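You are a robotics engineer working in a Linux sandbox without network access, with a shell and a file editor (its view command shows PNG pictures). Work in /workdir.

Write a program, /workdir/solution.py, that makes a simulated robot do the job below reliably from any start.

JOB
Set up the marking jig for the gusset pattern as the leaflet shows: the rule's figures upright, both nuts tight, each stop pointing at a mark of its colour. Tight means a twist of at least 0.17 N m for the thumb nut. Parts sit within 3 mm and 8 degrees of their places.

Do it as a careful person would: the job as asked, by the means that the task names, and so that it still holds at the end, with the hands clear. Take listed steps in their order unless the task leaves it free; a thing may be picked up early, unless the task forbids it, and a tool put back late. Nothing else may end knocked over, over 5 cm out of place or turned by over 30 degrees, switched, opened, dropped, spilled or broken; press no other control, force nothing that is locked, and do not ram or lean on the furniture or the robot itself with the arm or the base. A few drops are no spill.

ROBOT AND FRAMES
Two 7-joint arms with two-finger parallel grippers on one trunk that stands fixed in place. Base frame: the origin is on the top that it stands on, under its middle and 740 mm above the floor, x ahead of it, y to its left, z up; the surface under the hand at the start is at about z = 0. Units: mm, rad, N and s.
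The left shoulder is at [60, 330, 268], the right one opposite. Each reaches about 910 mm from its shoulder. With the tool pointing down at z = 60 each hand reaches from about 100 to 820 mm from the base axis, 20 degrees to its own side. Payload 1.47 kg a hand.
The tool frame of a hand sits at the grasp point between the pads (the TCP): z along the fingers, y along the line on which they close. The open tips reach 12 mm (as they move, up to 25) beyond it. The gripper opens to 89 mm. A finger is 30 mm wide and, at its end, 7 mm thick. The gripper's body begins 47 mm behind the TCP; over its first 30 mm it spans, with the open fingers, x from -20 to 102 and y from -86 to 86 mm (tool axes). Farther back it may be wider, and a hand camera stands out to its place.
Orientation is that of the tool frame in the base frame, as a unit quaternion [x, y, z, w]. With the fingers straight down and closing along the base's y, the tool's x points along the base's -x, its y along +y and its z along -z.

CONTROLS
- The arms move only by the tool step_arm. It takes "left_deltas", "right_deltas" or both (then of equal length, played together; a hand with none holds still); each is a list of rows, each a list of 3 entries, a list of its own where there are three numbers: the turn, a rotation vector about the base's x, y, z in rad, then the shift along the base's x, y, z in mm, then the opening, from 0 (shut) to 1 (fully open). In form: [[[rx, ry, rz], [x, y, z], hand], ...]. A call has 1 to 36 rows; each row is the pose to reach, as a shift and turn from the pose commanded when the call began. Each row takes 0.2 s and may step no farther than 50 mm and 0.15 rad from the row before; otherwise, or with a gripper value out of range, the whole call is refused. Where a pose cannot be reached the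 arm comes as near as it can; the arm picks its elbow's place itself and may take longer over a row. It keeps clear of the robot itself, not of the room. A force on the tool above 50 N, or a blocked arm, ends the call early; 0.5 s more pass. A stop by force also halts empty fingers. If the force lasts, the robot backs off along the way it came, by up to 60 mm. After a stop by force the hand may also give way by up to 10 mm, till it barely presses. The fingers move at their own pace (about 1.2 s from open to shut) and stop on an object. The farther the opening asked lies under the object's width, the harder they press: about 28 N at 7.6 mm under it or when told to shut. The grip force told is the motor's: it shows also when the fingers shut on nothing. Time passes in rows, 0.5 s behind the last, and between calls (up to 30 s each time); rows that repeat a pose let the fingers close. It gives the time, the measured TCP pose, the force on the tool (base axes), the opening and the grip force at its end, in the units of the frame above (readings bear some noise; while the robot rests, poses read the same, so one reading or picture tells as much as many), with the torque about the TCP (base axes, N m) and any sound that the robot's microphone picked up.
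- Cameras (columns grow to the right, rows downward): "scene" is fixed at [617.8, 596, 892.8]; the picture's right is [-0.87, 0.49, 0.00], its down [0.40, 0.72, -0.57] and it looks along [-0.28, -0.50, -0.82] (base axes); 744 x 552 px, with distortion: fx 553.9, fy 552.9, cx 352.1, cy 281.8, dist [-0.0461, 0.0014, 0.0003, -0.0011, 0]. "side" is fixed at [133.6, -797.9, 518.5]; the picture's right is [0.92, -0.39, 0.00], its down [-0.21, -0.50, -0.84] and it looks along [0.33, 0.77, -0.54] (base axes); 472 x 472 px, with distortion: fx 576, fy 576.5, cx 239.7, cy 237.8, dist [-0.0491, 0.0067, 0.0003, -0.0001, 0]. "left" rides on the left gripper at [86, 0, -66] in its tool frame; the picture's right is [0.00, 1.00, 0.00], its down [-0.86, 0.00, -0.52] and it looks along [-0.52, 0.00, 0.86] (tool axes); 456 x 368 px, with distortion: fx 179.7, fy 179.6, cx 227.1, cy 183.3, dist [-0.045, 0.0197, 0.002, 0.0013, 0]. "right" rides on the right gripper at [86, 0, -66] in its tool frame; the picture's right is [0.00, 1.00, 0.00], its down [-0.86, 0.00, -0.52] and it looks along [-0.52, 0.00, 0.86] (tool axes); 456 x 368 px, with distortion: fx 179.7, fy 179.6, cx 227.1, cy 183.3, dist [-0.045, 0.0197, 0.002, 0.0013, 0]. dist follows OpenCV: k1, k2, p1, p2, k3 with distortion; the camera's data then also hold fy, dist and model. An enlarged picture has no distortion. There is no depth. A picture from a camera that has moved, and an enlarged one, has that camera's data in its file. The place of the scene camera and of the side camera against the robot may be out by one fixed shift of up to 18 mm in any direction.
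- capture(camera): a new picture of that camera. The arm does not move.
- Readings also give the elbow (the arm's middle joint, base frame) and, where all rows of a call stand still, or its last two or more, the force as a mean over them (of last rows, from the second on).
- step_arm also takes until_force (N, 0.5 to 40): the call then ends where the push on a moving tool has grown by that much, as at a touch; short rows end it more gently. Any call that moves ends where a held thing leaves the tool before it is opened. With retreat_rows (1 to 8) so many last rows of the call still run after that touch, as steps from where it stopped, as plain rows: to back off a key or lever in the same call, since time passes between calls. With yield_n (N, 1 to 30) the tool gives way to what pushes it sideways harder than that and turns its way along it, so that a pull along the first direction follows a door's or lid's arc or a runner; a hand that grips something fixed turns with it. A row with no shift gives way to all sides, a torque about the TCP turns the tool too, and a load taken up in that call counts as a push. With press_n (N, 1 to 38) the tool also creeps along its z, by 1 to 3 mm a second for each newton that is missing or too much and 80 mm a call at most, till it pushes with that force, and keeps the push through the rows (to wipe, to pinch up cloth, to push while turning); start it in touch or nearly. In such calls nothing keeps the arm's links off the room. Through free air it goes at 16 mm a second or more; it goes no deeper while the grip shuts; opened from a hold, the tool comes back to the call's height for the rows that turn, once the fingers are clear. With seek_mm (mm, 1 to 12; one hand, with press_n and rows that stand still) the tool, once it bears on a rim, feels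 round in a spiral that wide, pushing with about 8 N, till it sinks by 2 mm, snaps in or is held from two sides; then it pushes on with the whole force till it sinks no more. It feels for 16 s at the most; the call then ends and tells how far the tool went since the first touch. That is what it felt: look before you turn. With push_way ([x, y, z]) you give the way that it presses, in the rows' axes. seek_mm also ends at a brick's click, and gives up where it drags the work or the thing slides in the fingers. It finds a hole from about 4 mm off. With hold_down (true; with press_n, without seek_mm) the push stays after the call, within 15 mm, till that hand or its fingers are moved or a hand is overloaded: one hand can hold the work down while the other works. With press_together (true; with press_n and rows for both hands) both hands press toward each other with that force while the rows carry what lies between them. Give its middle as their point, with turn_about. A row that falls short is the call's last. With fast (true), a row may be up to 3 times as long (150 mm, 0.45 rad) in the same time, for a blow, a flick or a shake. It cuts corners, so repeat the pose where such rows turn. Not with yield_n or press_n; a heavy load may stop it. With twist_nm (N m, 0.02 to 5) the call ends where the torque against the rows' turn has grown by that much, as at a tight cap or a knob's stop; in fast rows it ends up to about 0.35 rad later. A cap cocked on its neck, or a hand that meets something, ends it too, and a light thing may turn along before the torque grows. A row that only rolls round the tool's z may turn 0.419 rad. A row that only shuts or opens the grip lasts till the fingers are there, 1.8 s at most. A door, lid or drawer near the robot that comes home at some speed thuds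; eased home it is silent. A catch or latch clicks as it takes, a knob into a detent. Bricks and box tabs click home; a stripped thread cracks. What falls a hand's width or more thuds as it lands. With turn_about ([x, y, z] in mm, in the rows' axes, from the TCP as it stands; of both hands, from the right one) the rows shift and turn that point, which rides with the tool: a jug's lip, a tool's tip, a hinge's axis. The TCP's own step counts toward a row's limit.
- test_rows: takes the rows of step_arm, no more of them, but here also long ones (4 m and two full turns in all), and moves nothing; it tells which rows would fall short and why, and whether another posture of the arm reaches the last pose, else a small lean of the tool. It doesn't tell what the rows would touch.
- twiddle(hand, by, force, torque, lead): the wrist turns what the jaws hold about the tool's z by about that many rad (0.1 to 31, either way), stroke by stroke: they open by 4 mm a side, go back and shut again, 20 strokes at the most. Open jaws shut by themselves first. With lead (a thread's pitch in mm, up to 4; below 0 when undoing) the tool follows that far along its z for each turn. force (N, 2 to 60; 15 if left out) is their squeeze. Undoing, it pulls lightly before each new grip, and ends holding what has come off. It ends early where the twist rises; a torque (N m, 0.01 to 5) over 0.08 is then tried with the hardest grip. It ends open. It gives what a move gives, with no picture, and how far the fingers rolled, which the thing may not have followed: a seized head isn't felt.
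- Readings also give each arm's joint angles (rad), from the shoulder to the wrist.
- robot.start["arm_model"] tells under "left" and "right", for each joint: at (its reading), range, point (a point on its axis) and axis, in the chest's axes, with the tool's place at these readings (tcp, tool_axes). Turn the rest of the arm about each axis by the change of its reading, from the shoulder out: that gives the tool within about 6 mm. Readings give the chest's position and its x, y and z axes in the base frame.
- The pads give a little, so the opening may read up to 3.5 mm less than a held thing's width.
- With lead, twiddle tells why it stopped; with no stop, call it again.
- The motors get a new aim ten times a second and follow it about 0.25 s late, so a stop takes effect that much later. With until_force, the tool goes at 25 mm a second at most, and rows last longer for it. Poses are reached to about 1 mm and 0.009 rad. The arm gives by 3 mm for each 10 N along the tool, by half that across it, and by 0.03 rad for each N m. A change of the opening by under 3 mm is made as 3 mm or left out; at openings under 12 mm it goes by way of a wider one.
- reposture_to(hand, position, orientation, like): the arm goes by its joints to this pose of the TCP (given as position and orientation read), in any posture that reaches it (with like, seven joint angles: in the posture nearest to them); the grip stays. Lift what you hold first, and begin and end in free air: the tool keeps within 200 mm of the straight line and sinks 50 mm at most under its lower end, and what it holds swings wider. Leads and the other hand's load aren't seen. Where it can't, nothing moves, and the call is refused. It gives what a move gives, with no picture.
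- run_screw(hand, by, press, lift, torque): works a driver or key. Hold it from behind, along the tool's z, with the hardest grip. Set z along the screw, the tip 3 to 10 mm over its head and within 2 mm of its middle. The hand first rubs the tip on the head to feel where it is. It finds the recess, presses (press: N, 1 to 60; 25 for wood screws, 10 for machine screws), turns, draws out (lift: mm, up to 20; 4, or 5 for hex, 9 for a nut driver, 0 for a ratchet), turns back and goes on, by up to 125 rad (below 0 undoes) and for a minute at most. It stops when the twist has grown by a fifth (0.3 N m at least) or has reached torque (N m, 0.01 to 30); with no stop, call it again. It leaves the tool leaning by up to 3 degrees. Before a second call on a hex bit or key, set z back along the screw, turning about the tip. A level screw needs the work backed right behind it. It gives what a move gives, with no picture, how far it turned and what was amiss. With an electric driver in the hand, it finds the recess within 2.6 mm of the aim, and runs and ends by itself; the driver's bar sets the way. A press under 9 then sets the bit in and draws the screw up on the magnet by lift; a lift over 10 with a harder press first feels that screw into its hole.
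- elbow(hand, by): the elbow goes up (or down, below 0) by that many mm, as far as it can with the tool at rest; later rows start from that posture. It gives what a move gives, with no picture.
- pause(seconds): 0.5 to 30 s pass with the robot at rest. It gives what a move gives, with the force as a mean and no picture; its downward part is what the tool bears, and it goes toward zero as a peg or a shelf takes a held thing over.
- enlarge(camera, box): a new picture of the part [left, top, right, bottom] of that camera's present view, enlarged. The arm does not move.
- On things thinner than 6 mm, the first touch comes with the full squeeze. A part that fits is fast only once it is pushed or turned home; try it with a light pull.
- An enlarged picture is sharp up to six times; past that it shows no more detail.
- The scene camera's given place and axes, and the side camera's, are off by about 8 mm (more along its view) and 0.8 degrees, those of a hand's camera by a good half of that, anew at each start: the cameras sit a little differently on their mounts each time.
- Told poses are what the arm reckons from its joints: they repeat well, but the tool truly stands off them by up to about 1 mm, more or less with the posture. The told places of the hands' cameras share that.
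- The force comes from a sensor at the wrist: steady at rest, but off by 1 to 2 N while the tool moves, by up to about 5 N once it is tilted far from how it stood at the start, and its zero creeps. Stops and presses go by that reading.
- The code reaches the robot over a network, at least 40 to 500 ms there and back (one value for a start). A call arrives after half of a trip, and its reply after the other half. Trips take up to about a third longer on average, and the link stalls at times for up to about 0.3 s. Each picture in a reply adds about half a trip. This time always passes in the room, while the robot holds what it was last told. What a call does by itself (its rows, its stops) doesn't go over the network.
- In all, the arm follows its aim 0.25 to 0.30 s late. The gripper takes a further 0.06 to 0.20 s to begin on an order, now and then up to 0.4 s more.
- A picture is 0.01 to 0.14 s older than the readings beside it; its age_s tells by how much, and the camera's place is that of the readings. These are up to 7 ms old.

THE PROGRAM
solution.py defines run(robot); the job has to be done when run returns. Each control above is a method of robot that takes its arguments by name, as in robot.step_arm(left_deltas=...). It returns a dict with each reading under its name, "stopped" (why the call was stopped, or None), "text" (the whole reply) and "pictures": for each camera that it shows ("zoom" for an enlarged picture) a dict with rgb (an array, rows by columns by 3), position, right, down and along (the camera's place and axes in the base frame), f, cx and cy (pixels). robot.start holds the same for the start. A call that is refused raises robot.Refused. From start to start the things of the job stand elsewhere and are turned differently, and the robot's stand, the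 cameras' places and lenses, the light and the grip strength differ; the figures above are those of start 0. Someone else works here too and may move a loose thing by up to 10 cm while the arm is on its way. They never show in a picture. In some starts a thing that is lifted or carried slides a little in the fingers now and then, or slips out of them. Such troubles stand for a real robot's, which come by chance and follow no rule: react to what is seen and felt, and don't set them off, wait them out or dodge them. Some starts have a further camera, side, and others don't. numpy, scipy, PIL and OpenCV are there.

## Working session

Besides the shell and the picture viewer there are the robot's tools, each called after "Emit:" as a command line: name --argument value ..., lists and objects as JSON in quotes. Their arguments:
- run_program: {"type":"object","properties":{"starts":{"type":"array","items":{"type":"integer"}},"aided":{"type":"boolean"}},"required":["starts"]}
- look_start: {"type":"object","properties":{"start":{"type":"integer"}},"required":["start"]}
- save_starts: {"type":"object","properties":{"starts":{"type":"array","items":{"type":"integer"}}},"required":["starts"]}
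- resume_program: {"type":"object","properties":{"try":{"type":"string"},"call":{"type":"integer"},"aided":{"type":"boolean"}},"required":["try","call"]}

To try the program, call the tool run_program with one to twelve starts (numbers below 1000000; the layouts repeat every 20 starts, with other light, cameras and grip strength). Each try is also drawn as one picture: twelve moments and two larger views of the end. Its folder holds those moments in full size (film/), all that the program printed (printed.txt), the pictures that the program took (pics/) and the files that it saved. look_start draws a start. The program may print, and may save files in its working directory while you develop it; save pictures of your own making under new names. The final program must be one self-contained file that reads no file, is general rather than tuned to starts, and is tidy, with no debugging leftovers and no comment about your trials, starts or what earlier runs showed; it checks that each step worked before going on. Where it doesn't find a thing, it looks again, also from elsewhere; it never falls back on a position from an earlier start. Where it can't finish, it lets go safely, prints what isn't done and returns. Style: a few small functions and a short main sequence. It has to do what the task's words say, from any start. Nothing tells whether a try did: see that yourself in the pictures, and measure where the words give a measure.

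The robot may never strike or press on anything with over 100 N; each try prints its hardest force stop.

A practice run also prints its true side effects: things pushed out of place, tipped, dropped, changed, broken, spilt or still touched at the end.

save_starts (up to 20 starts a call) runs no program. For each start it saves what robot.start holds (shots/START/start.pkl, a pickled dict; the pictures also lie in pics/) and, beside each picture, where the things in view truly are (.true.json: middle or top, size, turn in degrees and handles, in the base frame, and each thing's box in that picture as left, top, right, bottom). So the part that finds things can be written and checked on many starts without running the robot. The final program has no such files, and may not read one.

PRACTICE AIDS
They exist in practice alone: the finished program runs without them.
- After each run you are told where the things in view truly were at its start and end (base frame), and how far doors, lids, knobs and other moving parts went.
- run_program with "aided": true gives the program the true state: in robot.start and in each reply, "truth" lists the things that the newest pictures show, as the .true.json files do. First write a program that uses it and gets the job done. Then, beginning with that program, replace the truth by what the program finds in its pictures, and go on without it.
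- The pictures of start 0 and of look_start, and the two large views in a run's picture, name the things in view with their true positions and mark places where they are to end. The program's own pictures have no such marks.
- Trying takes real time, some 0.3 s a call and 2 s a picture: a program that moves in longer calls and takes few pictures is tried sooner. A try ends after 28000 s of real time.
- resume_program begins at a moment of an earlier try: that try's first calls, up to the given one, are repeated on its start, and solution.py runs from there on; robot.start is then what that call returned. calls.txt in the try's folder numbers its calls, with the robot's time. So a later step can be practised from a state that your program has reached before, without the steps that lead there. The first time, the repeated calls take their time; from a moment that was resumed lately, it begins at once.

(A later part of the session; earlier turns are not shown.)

```bash
cd /workdir; cat src/a_geom.py src/b_shapes.py
```

```text
"""Set up the gusset marking jig as its leaflet shows."""
import contextlib
import functools
import itertools
import operator
from dataclasses import dataclass

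import cv2
import numpy as np
from scipy.spatial import ConvexHull
from scipy.spatial.transform import Rotation

# ---------------------------------------------------------------- poses (4 x 4, mm)

X, Y, Z = np.eye(3)
inv = np.linalg.inv
norm = np.linalg.norm
first = operator.itemgetter(0)


def pose(shift=(0, 0, 0), turn=(0, 0, 0)):
    T = np.eye(4)
    T[:3, :3] = cv2.Rodrigues(np.array(turn, float))[0]
    T[:3, 3] = shift
    return T


def flat(x, y, z=0.0, yaw=0.0):
    return pose((x, y, z), (0, 0, yaw))


def frame(origin, y_axis, z_axis):
    T = pose(origin)
    T[:3, :3] = np.c_[np.cross(y_axis, z_axis), y_axis, z_axis]
    return T


def apply(T, points):
    return np.asarray(points, float) @ T[:3, :3].T + T[:3, 3]


def shifted(T, shift):
    return pose(shift) @ T


def yaw_of(T):
    return np.arctan2(T[1, 0], T[0, 0])


def turn_between(A, B):
    """Rotation vector, in base axes, that turns A into B."""
    return Rotation.from_matrix(B[:3, :3] @ A[:3, :3].T).as_rotvec()


def gap(A, B):
    """Distance (mm) and angle (degrees) between two poses."""
    return norm(A[:3, 3] - B[:3, 3]), np.degrees(norm(turn_between(A, B)))


def unit(v):
    return v / (norm(v, axis=-1, keepdims=True) + 1e-12)


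def lifted(T, height):
    return shifted(T, (0, 0, height))


def backed(tool, distance):
    return tool @ pose((0, 0, -distance))


def lean_of(tool):
    """How many degrees the tool is off pointing straight down."""
    return np.degrees(np.arccos(np.clip(-tool[2, 2], -1, 1)))


def distinct(directions):
    """The directions without those that repeat or oppose an earlier one."""
    return directions[~np.triu(abs(directions @ directions.T) > 0.999, 1).any(0)]


# ---------------------------------------------------------------- shapes made of convex solids

class Solid:
    """A convex body: its corners, its face planes and its edges with their two faces."""

    def __init__(self, corners):
        self.corners = np.array(corners, float)
        hull = ConvexHull(self.corners)
        self.planes = np.unique(hull.equations.round(4), axis=0)
        self.edges = []
        for i, neighbours in enumerate(hull.neighbors):
            for k, j in enumerate(neighbours):
                normals = hull.equations[[i, j], :3]
                if j > i and normals[0] @ normals[1] < 0.9999:
                    self.edges.append((*self.corners[np.delete(hull.simplices[i], k)], *normals))
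        self.faces = distinct(self.planes[:, :3])
        self.runs = distinct(unit(np.array([b - a for a, b, *_ in self.edges])))
        self.centre = (self.corners.min(0) + self.corners.max(0)) / 2
        self.radius = norm(self.corners - self.centre, axis=1).max()

    def distance(self, points):
        """Negative inside; outside it is never more than the true distance."""
        return (points @ self.planes[:, :3].T + self.planes[:, 3]).max(1)

    def hides(self, eye, points):
        at_eye = self.planes[:, :3] @ eye + self.planes[:, 3] + 0.2
        at_end = points @ self.planes[:, :3].T + self.planes[:, 3] + 0.2
        cross = at_eye / (at_eye - at_end + 1e-12)
        enter = np.where(at_eye > 0, np.where(at_end < 0, cross, 2), 0).max(1)
        leave = np.where((at_eye <= 0) & (at_end > 0), cross, 1).min(1)
        return enter < leave


def box(xs, ys, zs):
    return Solid(list(itertools.product(xs, ys, zs)))


def circle(x, y, z, radius, n=24):
    a = np.arange(n) * 2 * np.pi / n
    return np.c_[x + radius * np.cos(a), y + radius * np.sin(a), np.full(n, z)]


def rectangle(x, y, z, half_x, half_y):
    return np.array([[x + i * half_x, y + j * half_y, z] for i, j in ((-1, -1), (1, -1), (1, 1), (-1, 1))])


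def turned(profile, x=0, y=0, n=24):
    """A round solid from (radius, height) pairs."""
    return Solid(np.vstack([circle(x, y, z, r, n) for r, z in profile]))


def along(a, b, spacing):
    n = max(1, round(norm(b - a) / spacing))
    return a + np.outer((np.arange(n) + 0.5) / n, b - a)


class Shape:
    """Solids, and closed outlines drawn on them, sampled along their edges."""

    def __init__(self, solids, outlines=(), spacing=1.5, downward=()):
        self.solids = solids
        self.corners = np.vstack([s.corners for s in solids])
        self.centre = (self.corners.min(0) + self.corners.max(0)) / 2
        self.radius = norm(self.corners - self.centre, axis=1).max()
        edges = [e for s in solids for e in s.edges]
        for loops, normal in ((outlines, Z), (downward, -Z)):
            edges += [(a, b, normal, normal) for loop in loops for a, b in zip(loop, np.roll(loop, -1, 0))]
        samples = np.array([[p, unit(b - a), n0, n1] for a, b, n0, n1 in edges
                            for p in along(a, b, max(spacing, norm(b - a) / 40))])
        self.points, self.tangents, self.normals = samples[:, 0], samples[:, 1], samples[:, 2:]
        bend = (samples[:, 2] * samples[:, 3]).sum(1)
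        self.sharp = (bend < 0.85) | (bend > 0.9999)

    def distance(self, points):
        return np.min([s.distance(points) for s in self.solids], 0)

    def hides(self, eye, points):
        hidden = np.zeros(len(points), bool)
        rays = unit(points - eye)
        for s in self.solids:
            near = np.flatnonzero(norm(np.cross(rays, s.centre - eye), axis=1) < s.radius)
            if len(near):
                hidden[near] |= s.hides(eye, points[near])
        return hidden

    def visible(self, eye):
        """Indices of the edge samples that show from the eye, and which of them are silhouette."""
        facing = np.einsum('nkj,nj->nk', self.normals, unit(eye - self.points)) > 0.02
        rim = facing[:, 0] != facing[:, 1]
        seen = np.flatnonzero(rim | (facing.all(1) & self.sharp))
        seen = seen[~self.hides(eye, self.points[seen])]
        return seen, rim[seen]


def separation(a, A, b, B):
    """The width of the widest slab between two solids at these poses; negative if they overlap."""
    T = inv(A) @ B
    across = np.cross(a.runs[:, None], b.runs @ T[:3, :3].T).reshape(-1, 3)
    axes = np.vstack([a.faces, b.faces @ T[:3, :3].T, unit(across[norm(across, axis=1) > 0.05])])
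    one, other = a.corners @ axes.T, apply(T, b.corners) @ axes.T
    return np.maximum(one.min(0) - other.max(0), other.min(0) - one.max(0)).max()


class Space:
    """The room that some things take up."""

    def __init__(self, things):
        self.bodies = [(solid, thing.pose) for thing in things for solid in thing.shape.solids]
        corners = [apply(T, solid.corners) for solid, T in self.bodies]
        self.low, self.high = np.array([c.min(0) for c in corners]), np.array([c.max(0) for c in corners])

    def clearance(self, shape, T, enough, hopeless=-np.inf):
        """How far the shape keeps off the things; exact only between hopeless and enough."""
        least = enough
        for solid in shape.solids:
            corners = apply(T, solid.corners)
            gaps = np.maximum(self.low - corners.max(0), corners.min(0) - self.high).max(1)
            for k in np.flatnonzero(gaps < least):
                least = min(least, max(gaps[k], separation(solid, T, *self.bodies[k])))
                if least < hopeless:
                    return least
        return least




# ---------------------------------------------------------------- the things of the job

SLOTS = 25.4 * np.arange(-5, 6)


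def block(x, y, half_x, half_y, bottom, top):
    return box((x - half_x, x + half_x), (y - half_y, y + half_y), (bottom, top))


def peg(y=0):
    return Solid(np.vstack([rectangle(0, y, 1, 4, 6), rectangle(0, y, -9.8, 4, 6), rectangle(0, y, -12, 2.5, 4.5)]))


def tray():
    return ([block(0, 0, 159.5, 109.5, 0, 7)] + [block(0, y, 159.5, 2, 0, 11) for y in (-107.5, 107.5)]
            + [block(x, 0, 2, 109.5, 0, 11) for x in (-157.5, 157.5)])


def line(a, b):
    return np.array([a, b], float)


def fingertip(opening):
    """How far the fingertips reach beyond the TCP."""
    return np.sqrt(55 ** 2 - (opening / 2 - 8.94) ** 2) - 29.64


@functools.cache
def hand_shape(opening, shut_to=None, wrist=True):
    """The hand in its tool frame, fingers first; they include the way that they go in shutting to a width."""
    half, inner = opening / 2, (shut_to or opening) / 2
    tip = max(fingertip(opening), fingertip(2 * inner))
    solids = []
    for s in (-1, 1):
        knuckle = ((half + 3, tip - 40), (half + 18, tip - 42), (min(half + 50, 88), tip - 66), (50, -75), (10, -47))
        solids += [box((-15.3, 15.3), (s * inner, s * (half + 7)), (tip - 40, tip)),
                   box((-8.5, 8.5), (s * (half + 1), s * (half + 13.5)), (tip - 45, tip - 8)),
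                   Solid([(x, s * y, z) for x in (-14, 14) for y, z in knuckle])]
    solids.append(Solid(np.vstack([rectangle(0, 0, -47, 25, 52), rectangle(0, 0, -150, 38, 52)])))
    if wrist:
        camera = ((92, -61), (107, -84), (86, -104), (30, -128), (66, -78))
        solids += [Solid([(x, y, z) for y in (-16, 16) for x, z in camera]), block(-43, 0, 14, 18, -120, -80),
                   turned(((50, -140), (50, -270)), n=12)]
    return Shape(solids, spacing=4)


WRIST = Shape([turned(((30, -180), (70, -215), (82, -250), (60, -295)), 42, 0, 12)], spacing=20)
JIG = Shape([block(0, 0, 190, 72, 0, 20), turned(((9, 20), (9, 32)), 172, -45)]
            + [turned(((3, 20), (3, 34), (2, 35)), x, 23, 12) for x in (-168, 168)]
            + [turned(((2.5, 20), (2.5, 26), (1.35, 28)), x, y, 12) for x, y in ((-142, -23), (142, -35))],
            [rectangle(x, 52, 20, 4.3, 6.3) for x in SLOTS]
            + [rectangle(-165, y, 20, 4.4, 6.4) for y in (-25, -55)] + [circle(172, -45, 32, 5.5)], spacing=3)
LEFT_TRAY = Shape(tray() + [block(-110, -79, 14, 14, 7, 31), block(-20, -79, 29.7, 12.8, 7, 21)]
                  + [block(x, y, 4.8, 20, 7, 21) for x in (-100, 100) for y in (-19, 59)]
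                  + [turned(((r, 7), (r, top)), x, -79, 8) for x in (70, 130) for r, top in ((7, 13), (2.6, 23))],
                  [rectangle(x, -79, 21, 6.4, 4.4) for x in (-35, -5)], spacing=3)
RIGHT_TRAY = Shape(tray() + [block(37.5, 25, 14.7, 62.5, 7, 21), block(113.7, 0, 14.7, 87.5, 7, 21)],
                   [rectangle(x, y, 21, 6.4, 4.4) for x in (37.5, 113.7) for y in (-75, -25, 25, 75)][1:], spacing=3)
LEAFLET = Shape([Solid([(x, y, z) for y in (-210, 210) for x, z in ((0, 0), (0, 5), (154, 270), (300, 0))])], spacing=5)
TABLE = Shape([box((-200, 1000), (-900, 900), (-100, 0))])
TRUNK = Shape([turned(((55, 0), (55, 85)), n=12), block(-10, 0, 90, 26, 75, 113), turned(((25, 100), (25, 700)), -15, 0, 8)]
              + [turned(((r, 0), (r, top)), 60, y, 12) for y in (-330, 330) for r, top in ((67, 15), (52, 330))], spacing=20)


@dataclass(eq=False)
class Kind:
    """A kind of loose part. Its frame has z up and its origin on the face that it sits on in the jig."""
    name: str
    count: int
    shape: Shape
    colours: tuple        # its own, then those of its trim
    waists: list          # boxes that can be gripped: middle, half sizes, the axis to shut along, and a cost
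    likeness: int = 1     # how many turns about z leave it the same
    rests: tuple = ()     # directions that may point up when it is put aside
    entry: float = 0.0    # how far above its seat it meets the jig's studs, pins or slots
    drop: float = 0.0     # how far above its seat the fingers may have to let it go
    lean: float = 62.0    # how many degrees the hand may lean in fitting it
    squeeze: float = 8.0  # how far under its width the fingers are told to shut
    leeway: float = 2.3   # how far off its place it may be seen to sit
    marks: tuple = ()     # points where the trim's colours tell its ends apart

    def turns(self):
        return [flat(0, 0, 0, 2 * np.pi * k / self.likeness) for k in range(self.likeness)]


RULE = Kind(
    "rule", 1,
    Shape([block(0, 0, 180, 15, 0, 3)],
          [circle(x, 0, 3, 3.6) for x in (-168, 168)] + [line((x, -14, 3), (x, 14, 3)) for x in (-160, -152.4)]
          + [line((x, y, 3), (x, y + 5, 3)) for x in SLOTS for y in (-10, 9.5)]),
    ("pale", "red"), [((0, 0, 1.5), (12, 15, 1.5), 1, 0)],
    entry=15, drop=4, lean=1, squeeze=2, marks=[(-156.2, y, 3) for y in (-8, 0, 8)])
PATTERN = Kind(
    "pattern", 1,
    Shape([block(0, 0, 152.4, 29, 0, 2)],
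          [circle(-142, 0, 2, 3.1), circle(142, -12, 2, 3.1), circle(-85, -4, 2, 23.2, 48), circle(108, -4, 2, 23.2, 48),
           line((0, -27, 2), (0, 18, 2))]),
    ("cream", "red", "gold", "blue"), [((0, 0, 1), (12, 29, 1), 1, 0)],
    entry=8, drop=6, lean=1, squeeze=1.5, marks=[(x, 25.5, 2) for x in SLOTS])
NUT = Kind(
    "nut", 2,
    Shape([turned(((11.3, 3.8), (12, 4.5), (12, 13.2), (11.3, 13.9))), turned(((7.3, 0), (7.3, 5)))],
          [circle(0, 0, 13.9, 3.5)], downward=[circle(0, 0, 0, 3.5)]),
    ("gold", "cream", "pale"), [((0, 0, 8.9), (3, 12, 4.4), 1, 0)],
    likeness=24, rests=(Z, X, -X), entry=6, lean=1)
FENCE = Kind(
    "fence", 1, Shape([block(0, 0, 10.75, 27.75, 0.2, 17.9), peg(-15), peg(15)]),
    ("dark", "pale"), [((0, 0, 9), (10.75, 16, 8.8), 0, 0), ((0, 0, 9), (10.75, 27.75, 8.8), 1, 0.3),
                       ((7.6, 0, 9), (3.1, 16, 8.85), 2, 1)],
    likeness=2, rests=(Z, X, -X, -Z), entry=12)
STOP = Shape([block(0, 0, 7.8, 9.75, 0.3, 19.8), peg(),
              Solid([(x, y, z) for z in (4.8, 9) for x, y in ((-5.9, -9.6), (5.9, -9.6), (0, -18.8))])])
STOP_WAISTS = [((0, 0, 10), (7.8, 9.75, 9.75), 0, 0), ((0, 0, 14.7), (7.8, 9.75, 5.1), 1, 0),
               ((0, 0, 3.9), (3, 4.5, 15.9), 2, 1)]
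STOPS = [Kind(f"{name} stop", count, STOP, (colour,), STOP_WAISTS, rests=(Z, X, -X, -Y, -Z), entry=12)
         for name, colour, count in (("red", "red", 3), ("yellow", "gold", 2), ("blue", "blue", 2))]
SQUARE = Kind(
    "try square", 1,
    Shape([box((-33.5, 37.9), (12.1, 25.3), (0.5, 18.7)), box((-38, 38), (10.6, 27), (0, 1)),
           box((-38, -21.6), (-27.3, 12), (0, 1))], [circle(x, 18.6, 18.7, 2.7, 12) for x in (-20, 24)]),
    ("brown", "table", "dark", "gold"), [((0, 18.7, 11), (14, 6.6, 7.7), 1, 0), ((2.2, 18.7, 11), (35.7, 6.6, 7.7), 0, 1.5)],
    rests=(Z,))
WEIGHT = Kind(
    "weight", 2,
    Shape([turned(((20.6, 0), (20.6, 14.3), (7, 15.3))), turned(((6.8, 14), (6.8, 26))),
           turned(((9.6, 25), (9.6, 35.3), (8.6, 36.3)))]),
    ("gold", "cream", "pale"), [((0, 0, 30), (3, 9.6, 5.5), 1, 0), ((0, 0, 8), (4, 20.6, 6.3), 1, 0.3)],
    likeness=24, rests=(Z,))
PENCIL = Kind(
    "pencil", 1, Shape([turned(((3.9, 0), (3.9, 90), (0.3, 108)), n=12)]),
    ("green", "wood", "dark"), [((0, 0, 70), (1, 3.7, 14), 1, 0)],
    likeness=24, rests=(X, -X), entry=12, lean=85, leeway=16, marks=[(0, 0, z) for z in (94, 96, 98)])
KINDS = [RULE, PATTERN, PENCIL, FENCE, SQUARE, WEIGHT, *STOPS, NUT]


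@dataclass(eq=False)
class Thing:
    """Something on the bench. A part has a kind, and a place in the jig's frame once it is fitted."""
    shape: Shape
    pose: np.ndarray
    kind: Kind = None
    place: np.ndarray = None
    moves: int = 0

    @property
    def centre(self):
        return apply(self.pose, self.shape.centre)
```

```bash
cd /workdir; cat src/c_view.py src/d_fit.py src/d_search.py
```

```text
# ---------------------------------------------------------------- pictures

MOUNT = frame((86.3, 0, -67), unit(np.array([-0.8561, 0, -0.5168])), unit(np.array([-0.5168, 0, 0.8561])))


# Materials in light and shade, against the jig's grey: log(red / green), log(blue / green), log(brightness).
COLOURS = {
    "table": [(-0.09, 0.11, -0.35), (-0.11, 0.13, -0.8), (-0.22, 0.21, -0.4), (-0.2, 0.18, -1.1)],
    "pale": [(0, 0, 0.1), (0, 0, -0.25), (0.04, 0, 0.25), (0.08, -0.05, 0.3), (0.06, -0.03, -0.1)],
    "cream": [(0.1, -0.2, 0.25), (0.11, -0.2, -0.05)],
    "wood": [(0.24, -0.3, -0.25), (0.28, -0.36, -0.8), (0.32, -0.44, -1.2), (0.2, -0.26, 0.1), (0.14, -0.17, -0.5)],
    "dark": [(0.06, 0.01, -0.6), (0.03, 0.02, -1.3), (0.12, -0.08, -1.3)],
    "brown": [(0.39, -0.18, -0.3), (0.41, -0.29, -1.0), (0.49, -0.39, -1.35)],
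    "red": [(0.8, -0.05, -0.3), (1.15, -0.15, -0.9), (0.85, -0.3, -0.9)],
    "gold": [(0.27, -0.72, -0.2), (0.29, -1.1, -0.2), (0.42, -1.0, -0.9), (0.13, -0.45, 0.4), (0.3, -0.68, -0.9)],
    "blue": [(-0.3, 0.41, -0.2), (-0.5, 0.52, -0.9), (-0.18, 0.36, -0.85), (-0.02, 0.25, -0.8)],
    "green": [(-0.65, -0.57, -1.0), (-0.25, -0.52, -0.8)],
}
NAMES = np.array([name for name, shades in COLOURS.items() for _ in shades])
SHADES = np.array([shade for shades in COLOURS.values() for shade in shades], 'f4') * np.float32((1, 1, 0.22))
TABLE_GREY = (0.60, 0.67, 0.76)


def told_camera(picture):
    T = pose(picture["position"])
    T[:3, :3] = Rotation.from_matrix(np.c_[picture["right"], picture["down"], picture["along"]]).as_matrix()
    return T


def fill(mask, pixels):
    cv2.fillConvexPoly(mask, cv2.convexHull((pixels.clip(-9000, 9000) * 16).astype('i4')), 1, shift=4)


class View:
    """An undistorted picture of a hand's camera, with the pose and opening of that hand."""

    def __init__(self, picture, tool, mount, opening, grey):
        self.rgb = np.ascontiguousarray(picture["rgb"])
        self.f, self.centre = picture["f"], np.array([picture["cx"], picture["cy"]])
        self.tool, self.mount, self.opening, self.grey = tool, mount, opening, grey
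        self.size = np.array(self.rgb.shape[1::-1])

    def smooth(self):
        return cv2.GaussianBlur(self.rgb.astype('f4'), (0, 0), 0.8)

    def shades(self):
        """For each pixel, the nearest of the known shades."""
        light = np.log(self.smooth / np.float32(self.grey) + 0.04)
        tint = np.dstack([light[..., 0] - light[..., 1], light[..., 2] - light[..., 1], 0.22 * light.mean(2)])
        return (2 * tint @ SHADES.T - (SHADES ** 2).sum(1)).argmax(2).astype('u1')

    def coloured(self, *names):
        return np.isin(NAMES, names).astype('f4')[self.shades]

    def silhouette(self, solids, T):
        mask = np.zeros(self.size[::-1], 'u1')
        for solid in solids:
            fill(mask, self.project(apply(T, solid.corners)))
        return mask

    @property
    def camera(self):
        return self.tool @ self.mount

    @property
    def eye(self):
        return self.camera[:3, 3]

    def pixels(self, local):
        """Pixels of points given in the camera's frame."""
        return self.centre + self.f * local[..., :2] / np.maximum(local[..., 2:], 1.0)

    def project(self, points):
        return self.pixels(apply(inv(self.camera), points))

    def rays(self, pixels):
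        flat_part = (np.asarray(pixels, float) - self.centre) / self.f
        return unit(np.concatenate([flat_part, np.ones_like(flat_part[..., :1])], -1) @ self.camera[:3, :3].T)

    def on_level(self, pixels, z):
        rays = self.rays(pixels)
        return self.eye + rays * (z - self.eye[2]) / np.minimum(rays[..., 2:], -1e-3)

    def holds(self, pixels, margin=2):
        return ((pixels >= margin) & (pixels < self.size - 1 - margin)).all(-1)


# ---------------------------------------------------------------- fitting shapes to pictures

def hidden(view, points, others):
    """Which points the hand or the other things keep from the camera."""
    covered = np.zeros(len(points), bool)
    for shape, T in [(hand_shape(round(view.opening), wrist=False), view.tool)] + [(o.shape, o.pose) for o in others]:
        back = inv(T)
        covered |= shape.hides(apply(back, view.eye), apply(back, points))
    return covered


def outline(shape, T, view, others):
    """The edge samples that show in the view: their points, weights, pixels and normals in the picture."""
    seen, rim = shape.visible(apply(inv(T), view.eye))
    points = apply(T, shape.points[seen])
    pixels = view.project(points)
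    keep = np.flatnonzero(view.holds(pixels, 3))
    keep = keep[~hidden(view, points[keep], others)]
    tangents = unit(view.project(points + 0.1 * shape.tangents[seen] @ T[:3, :3].T) - pixels)
    return shape.points[seen][keep], np.where(rim, 1, 0.6)[keep], pixels[keep], tangents[keep, ::-1] * (1, -1)


def sample(image, pixels):
    return cv2.remap(image, pixels.astype('f4'), None, cv2.INTER_LINEAR, borderMode=cv2.BORDER_REPLICATE)


def nearest_edges(view, pixels, normals, reach):
    """How far along its normal each pixel finds an edge, and how clear that edge is (0 to 1)."""
    steps = np.arange(-np.ceil(reach) - 1, np.ceil(reach) + 1.1, 0.5)
    grid = pixels[:, None] + steps[:, None] * normals[:, None]
    profile = np.mean([sample(view.smooth, grid + k * normals[:, None, ::-1] * (1, -1)) for k in (-1.5, 0, 1.5)], 0)
    slope = norm(profile[:, 2:] - profile[:, :-2], axis=2) / (profile.mean((1, 2))[:, None] + 20)
    before, here, after, steps = slope[:, :-2], slope[:, 1:-1], slope[:, 2:], steps[2:-2]
    merit = ((here >= after) & (here > before)) * np.clip(here / 0.08 - 0.15, 0, 1) * np.exp(-(steps / reach) ** 2)
    best = np.arange(len(pixels)), merit.argmax(1)
    return steps[best[1]] + ((before - after) / (before - 2 * here + after - 1e-9))[best] / 4, merit[best]


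def best_slide(view, pixels, normals, reach):
    """The shift in the picture, up to the reach, that lays the outline on the most edges."""
    image = cv2.GaussianBlur(np.log(view.smooth + 20), (0, 0), max(1, reach / 16))
    steps = np.linspace(-reach, reach, 25)
    shifts = np.array(list(itertools.product(steps, steps)))
    every = len(pixels) // 300 + 1
    grid, step = pixels[::every] + shifts[:, None], normals[::every] * max(1, reach / 16)
    slope = norm(sample(image, grid + step) - sample(image, grid - step), axis=2)
    return shifts[(np.tanh(slope / 0.25).mean(1) - 0.04 * (norm(shifts, axis=1) / reach) ** 2).argmax()]


def adjust(shape, views, model, spread, reaches, others=(), slides=()):
    """Parameters, expected within their spread of zero, for which the shape's edges meet the pictures' edges.

    model(parameters) gives the shape's pose and the cameras' mount. In the first rounds the outline slides as a
    whole, by up to the slides (mm); the reaches (mm) then narrow the search for each edge.
    """
    spread = np.asarray(spread, float)
    x = np.zeros(len(spread))
    for slide, reach in [(slide, reaches[0]) for slide in slides] + [(0, reach) for reach in reaches]:
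        T, mount = model(x * spread)
        varied = [model((x + 0.01 * step) * spread) for step in np.eye(len(x))]
        rows = []
        for view in views:
            view.mount = view.mount if mount is None else mount
            points, weights, pixels, normals = outline(shape, T, view, others)
            if len(points) < 8:
                continue
            scale = view.f / norm(apply(T, points) - view.eye, axis=1)
            shift = best_slide(view, pixels, normals, slide * scale.mean()) if slide else np.zeros(2)
            offsets, merits = nearest_edges(view, pixels + shift, normals, max(reach * scale.mean(), 1.5))
            moved = [view.pixels(apply(inv(view.tool @ (view.mount if m is None else m)) @ P, points)) for P, m in varied]
            slopes = np.einsum('knj,nj->nk', np.array(moved) - pixels, normals) / 0.01
            rows.append(np.c_[slopes / scale[:, None], (offsets + normals @ shift) / scale,
                              weights * merits * 100 / max(len(points), 40)])
        if not rows:
            break
        J, misses, weights = np.vstack(rows)[:, :-2], *np.vstack(rows)[:, -2:].T
        step = np.zeros(len(x))
        for width in (slide + reach) * np.array((1, 1 / 2, 1 / 3, 1 / 3)):
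            weighed = J.T * weights / (1 + ((misses - J @ step) / width) ** 2)
            step = np.linalg.solve(weighed @ J + np.eye(len(x)), weighed @ misses - x)
        x = x + step
    return model(x * spread)


def nudged(shape, T, step, axes=np.eye(4)):
    """The pose shifted (mm) and turned about the shape's middle (degrees) along the axes."""
    turn = pose(turn=axes[:3, :3] @ np.radians(step[3:]))
    return shifted(turn @ shifted(T, -apply(T, shape.centre)), apply(T, shape.centre) + axes[:3, :3] @ step[:3])


def fit(shape, T, views, spread, others=(), slides=(), reaches=(2.5, 1.5, 1, 0.7, 0.7), axes=np.eye(4)):
    """Refine a pose. The spread is what is expected of shifts (mm) and turns (degrees) along the axes."""
    return adjust(shape, views, lambda step: (nudged(shape, T, step, axes), None), spread, reaches, others, slides)[0]


def calibrate(jig, views):
    """The jig's pose and the camera's mount from views of the jig that one hand took from several sides."""
    def model(x):
        return jig @ flat(*x[:2], 0, np.radians(x[2])), MOUNT @ pose(x[3:6], np.radians(x[6:]))
    return adjust(JIG, views, model, (8, 8, 2, 6, 6, 6, 0.5, 0.5, 0.5), (3, 2, 1.5, 1, 0.7, 0.7), slides=(16, 12, 8))


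def edge_match(shape, T, views, others=()):
    """The share of the shape's visible edges that the pictures show."""
    merits, weights = [np.zeros(1)], [np.ones(1)]
    for view in views:
        points, weight, pixels, normals = outline(shape, T, view, others)
        if len(points):
            reach = max(1.5, 0.8 * view.f / norm(apply(T, points).mean(0) - view.eye))
            merits.append(nearest_edges(view, pixels, normals, reach)[1])
            weights.append(weight)
    return np.average(np.concatenate(merits), weights=np.concatenate(weights))


# ---------------------------------------------------------------- finding things by their colours

CELL = 2.0
PLAN = np.dstack(np.meshgrid(np.arange(84, 760, CELL), np.arange(-860, 860, CELL), 20.0, indexing="ij"))
SURE = 0.62


def grey_of(views):
    """What the jig's grey looks like to this camera, told from the bench top, the bluest large surface."""
    bench = PLAN[40:220:3, 200:660:3].reshape(-1, 3)
    seen = np.vstack([sample(v.smooth, v.project(bench)[None])[0][v.holds(v.project(bench))] for v in views])
    blueness = seen[:, 2] / (seen[:, 0] + 1)
    return np.median(seen[blueness > np.percentile(blueness, 70)], 0) / TABLE_GREY


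def covered_by(view, things):
    mask = view.silhouette(hand_shape(round(view.opening), wrist=False).solids[:6], view.tool)
    for thing in things:
        mask |= view.silhouette(thing.shape.solids, thing.pose)
    return mask


def plan_of(views, masked=()):
    """The colour names on the bench from above, each place taken from the view that sees it most steeply."""
    shades, best = np.full(PLAN.shape[:2], len(NAMES)), np.full(PLAN.shape[:2], np.inf)
    for view in views:
        blind = cv2.dilate(covered_by(view, masked), np.ones((5, 5), 'u1'))
        pixels = view.project(PLAN)
        slant = norm(PLAN[..., :2] - view.eye[:2], axis=2) / view.eye[2]
        better = view.holds(pixels) & (slant < best)
        column, row = pixels[better].round().astype(int).T
        better[better] = clear = blind[row, column] == 0
        shades[better], best[better] = view.shades[row[clear], column[clear]], slant[better]
    return np.append(NAMES, "")[shades]


def find_table(plan):
    """Which cells of the plan lie on the bench top, which is 1.2 m wide."""
    share = np.convolve((plan == "table").mean(0), np.ones(round(1200 / CELL)), "same")
    return abs(PLAN[..., 1] - PLAN[0, share.argmax(), 1]) < 585


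def find_rectangle(share, half_x, half_y):
    """The flat pose of the rectangle that covers most of the share and has least of it just outside."""
    share = cv2.resize(share.astype('f4'), None, fx=0.5, fy=0.5, interpolation=cv2.INTER_AREA)
    middle = round((np.hypot(half_x, half_y) + 20) / (2 * CELL))
    found = []
    for yaw in np.radians(np.arange(0, 180, 2.5)):
        inner, outer = np.zeros((2, 2 * middle + 1, 2 * middle + 1), 'f4')
        for mask, margin in ((inner, 0), (outer, 14)):
            corners = apply(flat(0, 0, 0, yaw), rectangle(0, 0, 0, half_x + margin, half_y + margin))
            fill(mask, corners[:, 1::-1] / (2 * CELL) + middle)
        score = cv2.filter2D(share, -1, inner / inner.sum() - 0.6 * (outer - inner) / (outer - inner).sum(),
                             borderType=cv2.BORDER_CONSTANT)
        found.append((score.max(), *PLAN[::2, ::2].reshape(-1, 3)[score.argmax(), :2], yaw))
    _, x, y, yaw = max(found)
    return flat(x + CELL / 2, y + CELL / 2, 0, yaw)


def find_leaflet(views):
    """The pose at which the leaflet's face is pale and the bench around it is not."""
    face = np.array([(x, y, 5 + x * 265 / 154) for x in (2, 20, 40, 60) for y in np.linspace(-207, 207, 15)])
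    beside = np.vstack([face[:15] - (8, 0, 8), face[::15] - (0, 7, 0), face[14::15] + (0, 7, 0)])
    maps = [cv2.blur(view.coloured("pale"), (3, 3)) - 0.5 for view in views]

    def best(poses):
        def paleness(points):
            pixels = [view.project(points @ poses[:, :3, :3].swapaxes(1, 2) + poses[:, None, :3, 3]) for view in views]
            return sum(sample(m, p) * v.holds(p) for m, v, p in zip(maps, views, pixels)).clip(-0.5, 0.5).mean(1)
        return poses[(paleness(face) - paleness(beside)).argmax()]
    rough = best(np.array([flat(x, y) for x in range(420, 700, 5) for y in range(-400, 400, 5)]))
    return best(np.array([rough @ flat(x, y, 0, yaw) for x in range(-12, 13, 2) for y in range(-12, 13, 2)
                          for yaw in np.radians(np.arange(-6, 6.1, 0.5))]))


def find_blobs(share, radius, count):
    """The middles of up to so many patches on the plan, the thickest first."""
    share = cv2.morphologyEx(share.astype('u1'), cv2.MORPH_CLOSE, cv2.getStructuringElement(cv2.MORPH_ELLIPSE, (5, 5)))
    depth = cv2.distanceTransform(share, cv2.DIST_L2, 5) * CELL
    places = []
    while len(places) < count and depth.max() > 3.5:
        near = norm(PLAN - PLAN.reshape(-1, 3)[depth.argmax()], axis=2) < max(radius, depth.max() + 14)
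        places.append(np.average(PLAN[near], 0, depth[near] ** 2))
        depth[near] = 0
    return places


def match(kind, T, views, others=()):
    """How well the pictures bear out a pose, from 0 to 1: by the edges, and by the colour on each side of them."""
    inside, outside = [[0.0]], [[0.0]]
    for view in views:
        points, _, pixels, normals = outline(kind.shape, T, view, others)
        if len(points):
            step = normals * max(2, 1.3 * view.f / norm(apply(T, points).mean(0) - view.eye))
            probes = np.vstack([pixels + step, pixels - step])[None]
            within = sample(view.silhouette(kind.shape.solids, T), probes)[0] > 0
            alike = covered_by(view, [o for o in others if (o.kind.colours[0] if o.kind else "pale") == kind.colours[0]])
            own, trim = (sample(view.coloured(*names), probes)[0] for names in (kind.colours[:1], kind.colours[1:]))
            inside.append((own + 0.7 * trim)[within])
            outside.append((own * (sample(alike, probes)[0] == 0))[~within])
    colour = np.concatenate(inside).mean() * (1 - np.concatenate(outside).mean())
    return np.sqrt(colour * edge_match(kind.shape, T, views, others))


def marks_seen(colours, points, views):
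    """For each point, the share of the views that show one of the colours there."""
    pixels = [view.project(points) for view in views]
    seen = sum(sample(view.coloured(*colours), p[None])[0] * view.holds(p) for view, p in zip(views, pixels))
    return seen / np.maximum(sum(view.holds(p) for view, p in zip(views, pixels)), 1)


def standing_on(up):
    """The shortest turn that brings this direction to the vertical."""
    return pose(turn=Rotation.align_vectors([Z], [up])[0].as_rotvec())


def bearing(kind, T):
    """The part's axes as far as its likeness lets them be told."""
    x = T[:3, 0]
    return np.r_[T[:3, 2], x if kind.likeness == 1 else np.outer(x, x).ravel() * 0.7 * (kind.likeness == 2)]


@functools.cache
def attitudes(kind):
    """Rotations that cover all distinct ways in which the kind can lie."""
    ups = [unit(np.array(u)) for u in itertools.product((-1, 0, 1), repeat=3) if any(u)]
    ups += [unit(np.array(u)) for s in itertools.product((-1, 1), (-0.41, 0.41)) for u in itertools.permutations((*s, 0))]
    if kind.likeness > 2:
        ups = [(np.sin(a), 0, np.cos(a)) for a in np.radians(np.arange(0, 181, 15))]
    found = {}
    for up, yaw in itertools.product(ups, np.radians(np.arange(0, 360, 15))):
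        R = flat(0, 0, 0, yaw) @ standing_on(up)
        found.setdefault(tuple((bearing(kind, R).round(3) + 0.0).ravel()), R)
    return list(found.values())


def guesses(kind, place, views, others, count=30):
    """The poses near the place whose silhouettes best cover what else has the kind's colour."""
    shape = kind.shape
    cell = min(shape.radius / 15, 2.2)
    half, wander = int(shape.radius / cell) + 2, max(20, 0.8 * shape.radius)
    across, heights = np.arange(-wander, wander, 1.7 * cell), np.arange(4, 30 + wander, 1.7 * cell)
    centres = np.array(list(itertools.product(place[0] + across, place[1] + across, heights)))
    sides = []
    for view in views:
        ray = unit(place - view.eye)
        axes = frame(place, unit(np.cross(ray, X)), ray)[:3, :2].T
        spots = ((centres - place) @ axes.T / cell).round().astype(int)
        span = abs(spots).max()
        steps = cell * np.arange(-span - half, span + half + 1)
        pixels = view.project(place + np.dstack(np.meshgrid(steps, steps)) @ axes)
        signed = view.coloured(*kind.colours[:1]) + view.coloured(*kind.colours) - 1
        signed[covered_by(view, [o for o in others if o.kind]) > 0] = -0.2
        sides.append((axes, sample(signed, pixels) * view.holds(pixels), (spots + span) @ (1, 2 * span + 1)))
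    scored = []
    for R in attitudes(kind):
        total = np.where(centres[:, 2] + ((shape.corners - shape.centre) @ R[2, :3]).min() < -2, -np.inf, 0)
        for axes, signed, spots in sides:
            mask = np.zeros((2 * half + 1, 2 * half + 1), 'f4')
            for solid in shape.solids:
                fill(mask, (solid.corners - shape.centre) @ R[:3, :3].T @ axes.T / cell + half)
            total = total + cv2.matchTemplate(signed, mask, cv2.TM_CCORR).ravel()[spots]
        scored.append((total.max(), pose(centres[total.argmax()]) @ R @ pose(-shape.centre)))
    best = []
    for _, T in sorted(scored, key=first, reverse=True):
        if len(best) < count and all(norm(bearing(kind, T) - bearing(kind, B)) > 0.3 for B in best):
            best.append(T)
    return best


def best_fit(kind, starts, views, others, spread=(3, 3, 3, 12, 12, 12), axes=np.eye(4), least=6):
    """The match and the pose of the best fit from these starts; a good one ends the trying after the least number."""
    best = 0, starts[0]
    for rank, T in enumerate(starts):
        T = fit(kind.shape, T, views, spread, others, (3,) * (rank % 2), (2.5, 1.5, 1, 1, 0.7), axes)
        merit = match(kind, T, views, others) * (apply(T, kind.shape.corners)[:, 2].min() > -4)
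        if kind.marks and len(views) > 2:
            merit *= 0.7 + min(0.3, 0.7 * marks_seen(kind.colours[1:], apply(T, kind.marks), views).mean())
        best = max(best, (merit, T), key=first)
        if best[0] > 0.82 and rank + 1 >= least:
            break
    return best


def refit(kind, T, views, others, spread, axes=np.eye(4)):
    """The match and the pose of a part that is expected within about the spread of this pose."""
    steps = [np.zeros(6)] * 2 + [sign * step for step in np.diag(spread) if norm(step) > 1.9 for sign in (1, -1)]
    return best_fit(kind, [nudged(kind.shape, T, step, axes) for step in steps], views, others, spread, axes, least=2)


def locate(kind, place, views, others, hint=None):
    """The match and the pose of what looks most like a part of this kind near the place."""
    if kind in (RULE, PATTERN):
        starts = [flat(*hint[:2, 3], z, yaw_of(hint) + turn) @ flat(x, 0) for z in (21, 4) for x in (0, -14, 14)
                  for turn in (0, np.pi)]
        starts = [fit(kind.shape, T, views, (8, 8, 6, 3, 3, 3), others, (16, 8), (3,)) for T in starts]
        best = best_fit(kind, starts, views, others, (2, 2, 2, 2, 1, 1), hint, least=2)
    else:
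        best = best_fit(kind, [hint] * (hint is not None) + guesses(kind, place, views, others), views, others)
        for _ in range(2):
            if 0.4 < best[0] < 0.85:
                best = max(best, refit(kind, best[1], views, others, (3, 3, 3, 9, 9, 9)), key=first)
    merit, T = best
    up = T[:3, :3] @ unit(T[2, :3] * (abs(T[2, :3]) > 0.14))
    level = nudged(kind.shape, T, np.r_[0, 0, 0, np.degrees(np.cross(up, Z))])
    levelled = refit(kind, level, views, others, (1.5, 1.5, 1.5, 0.1, 0.1, 1.5))
    return levelled if levelled[0] > merit - 0.025 else best
```

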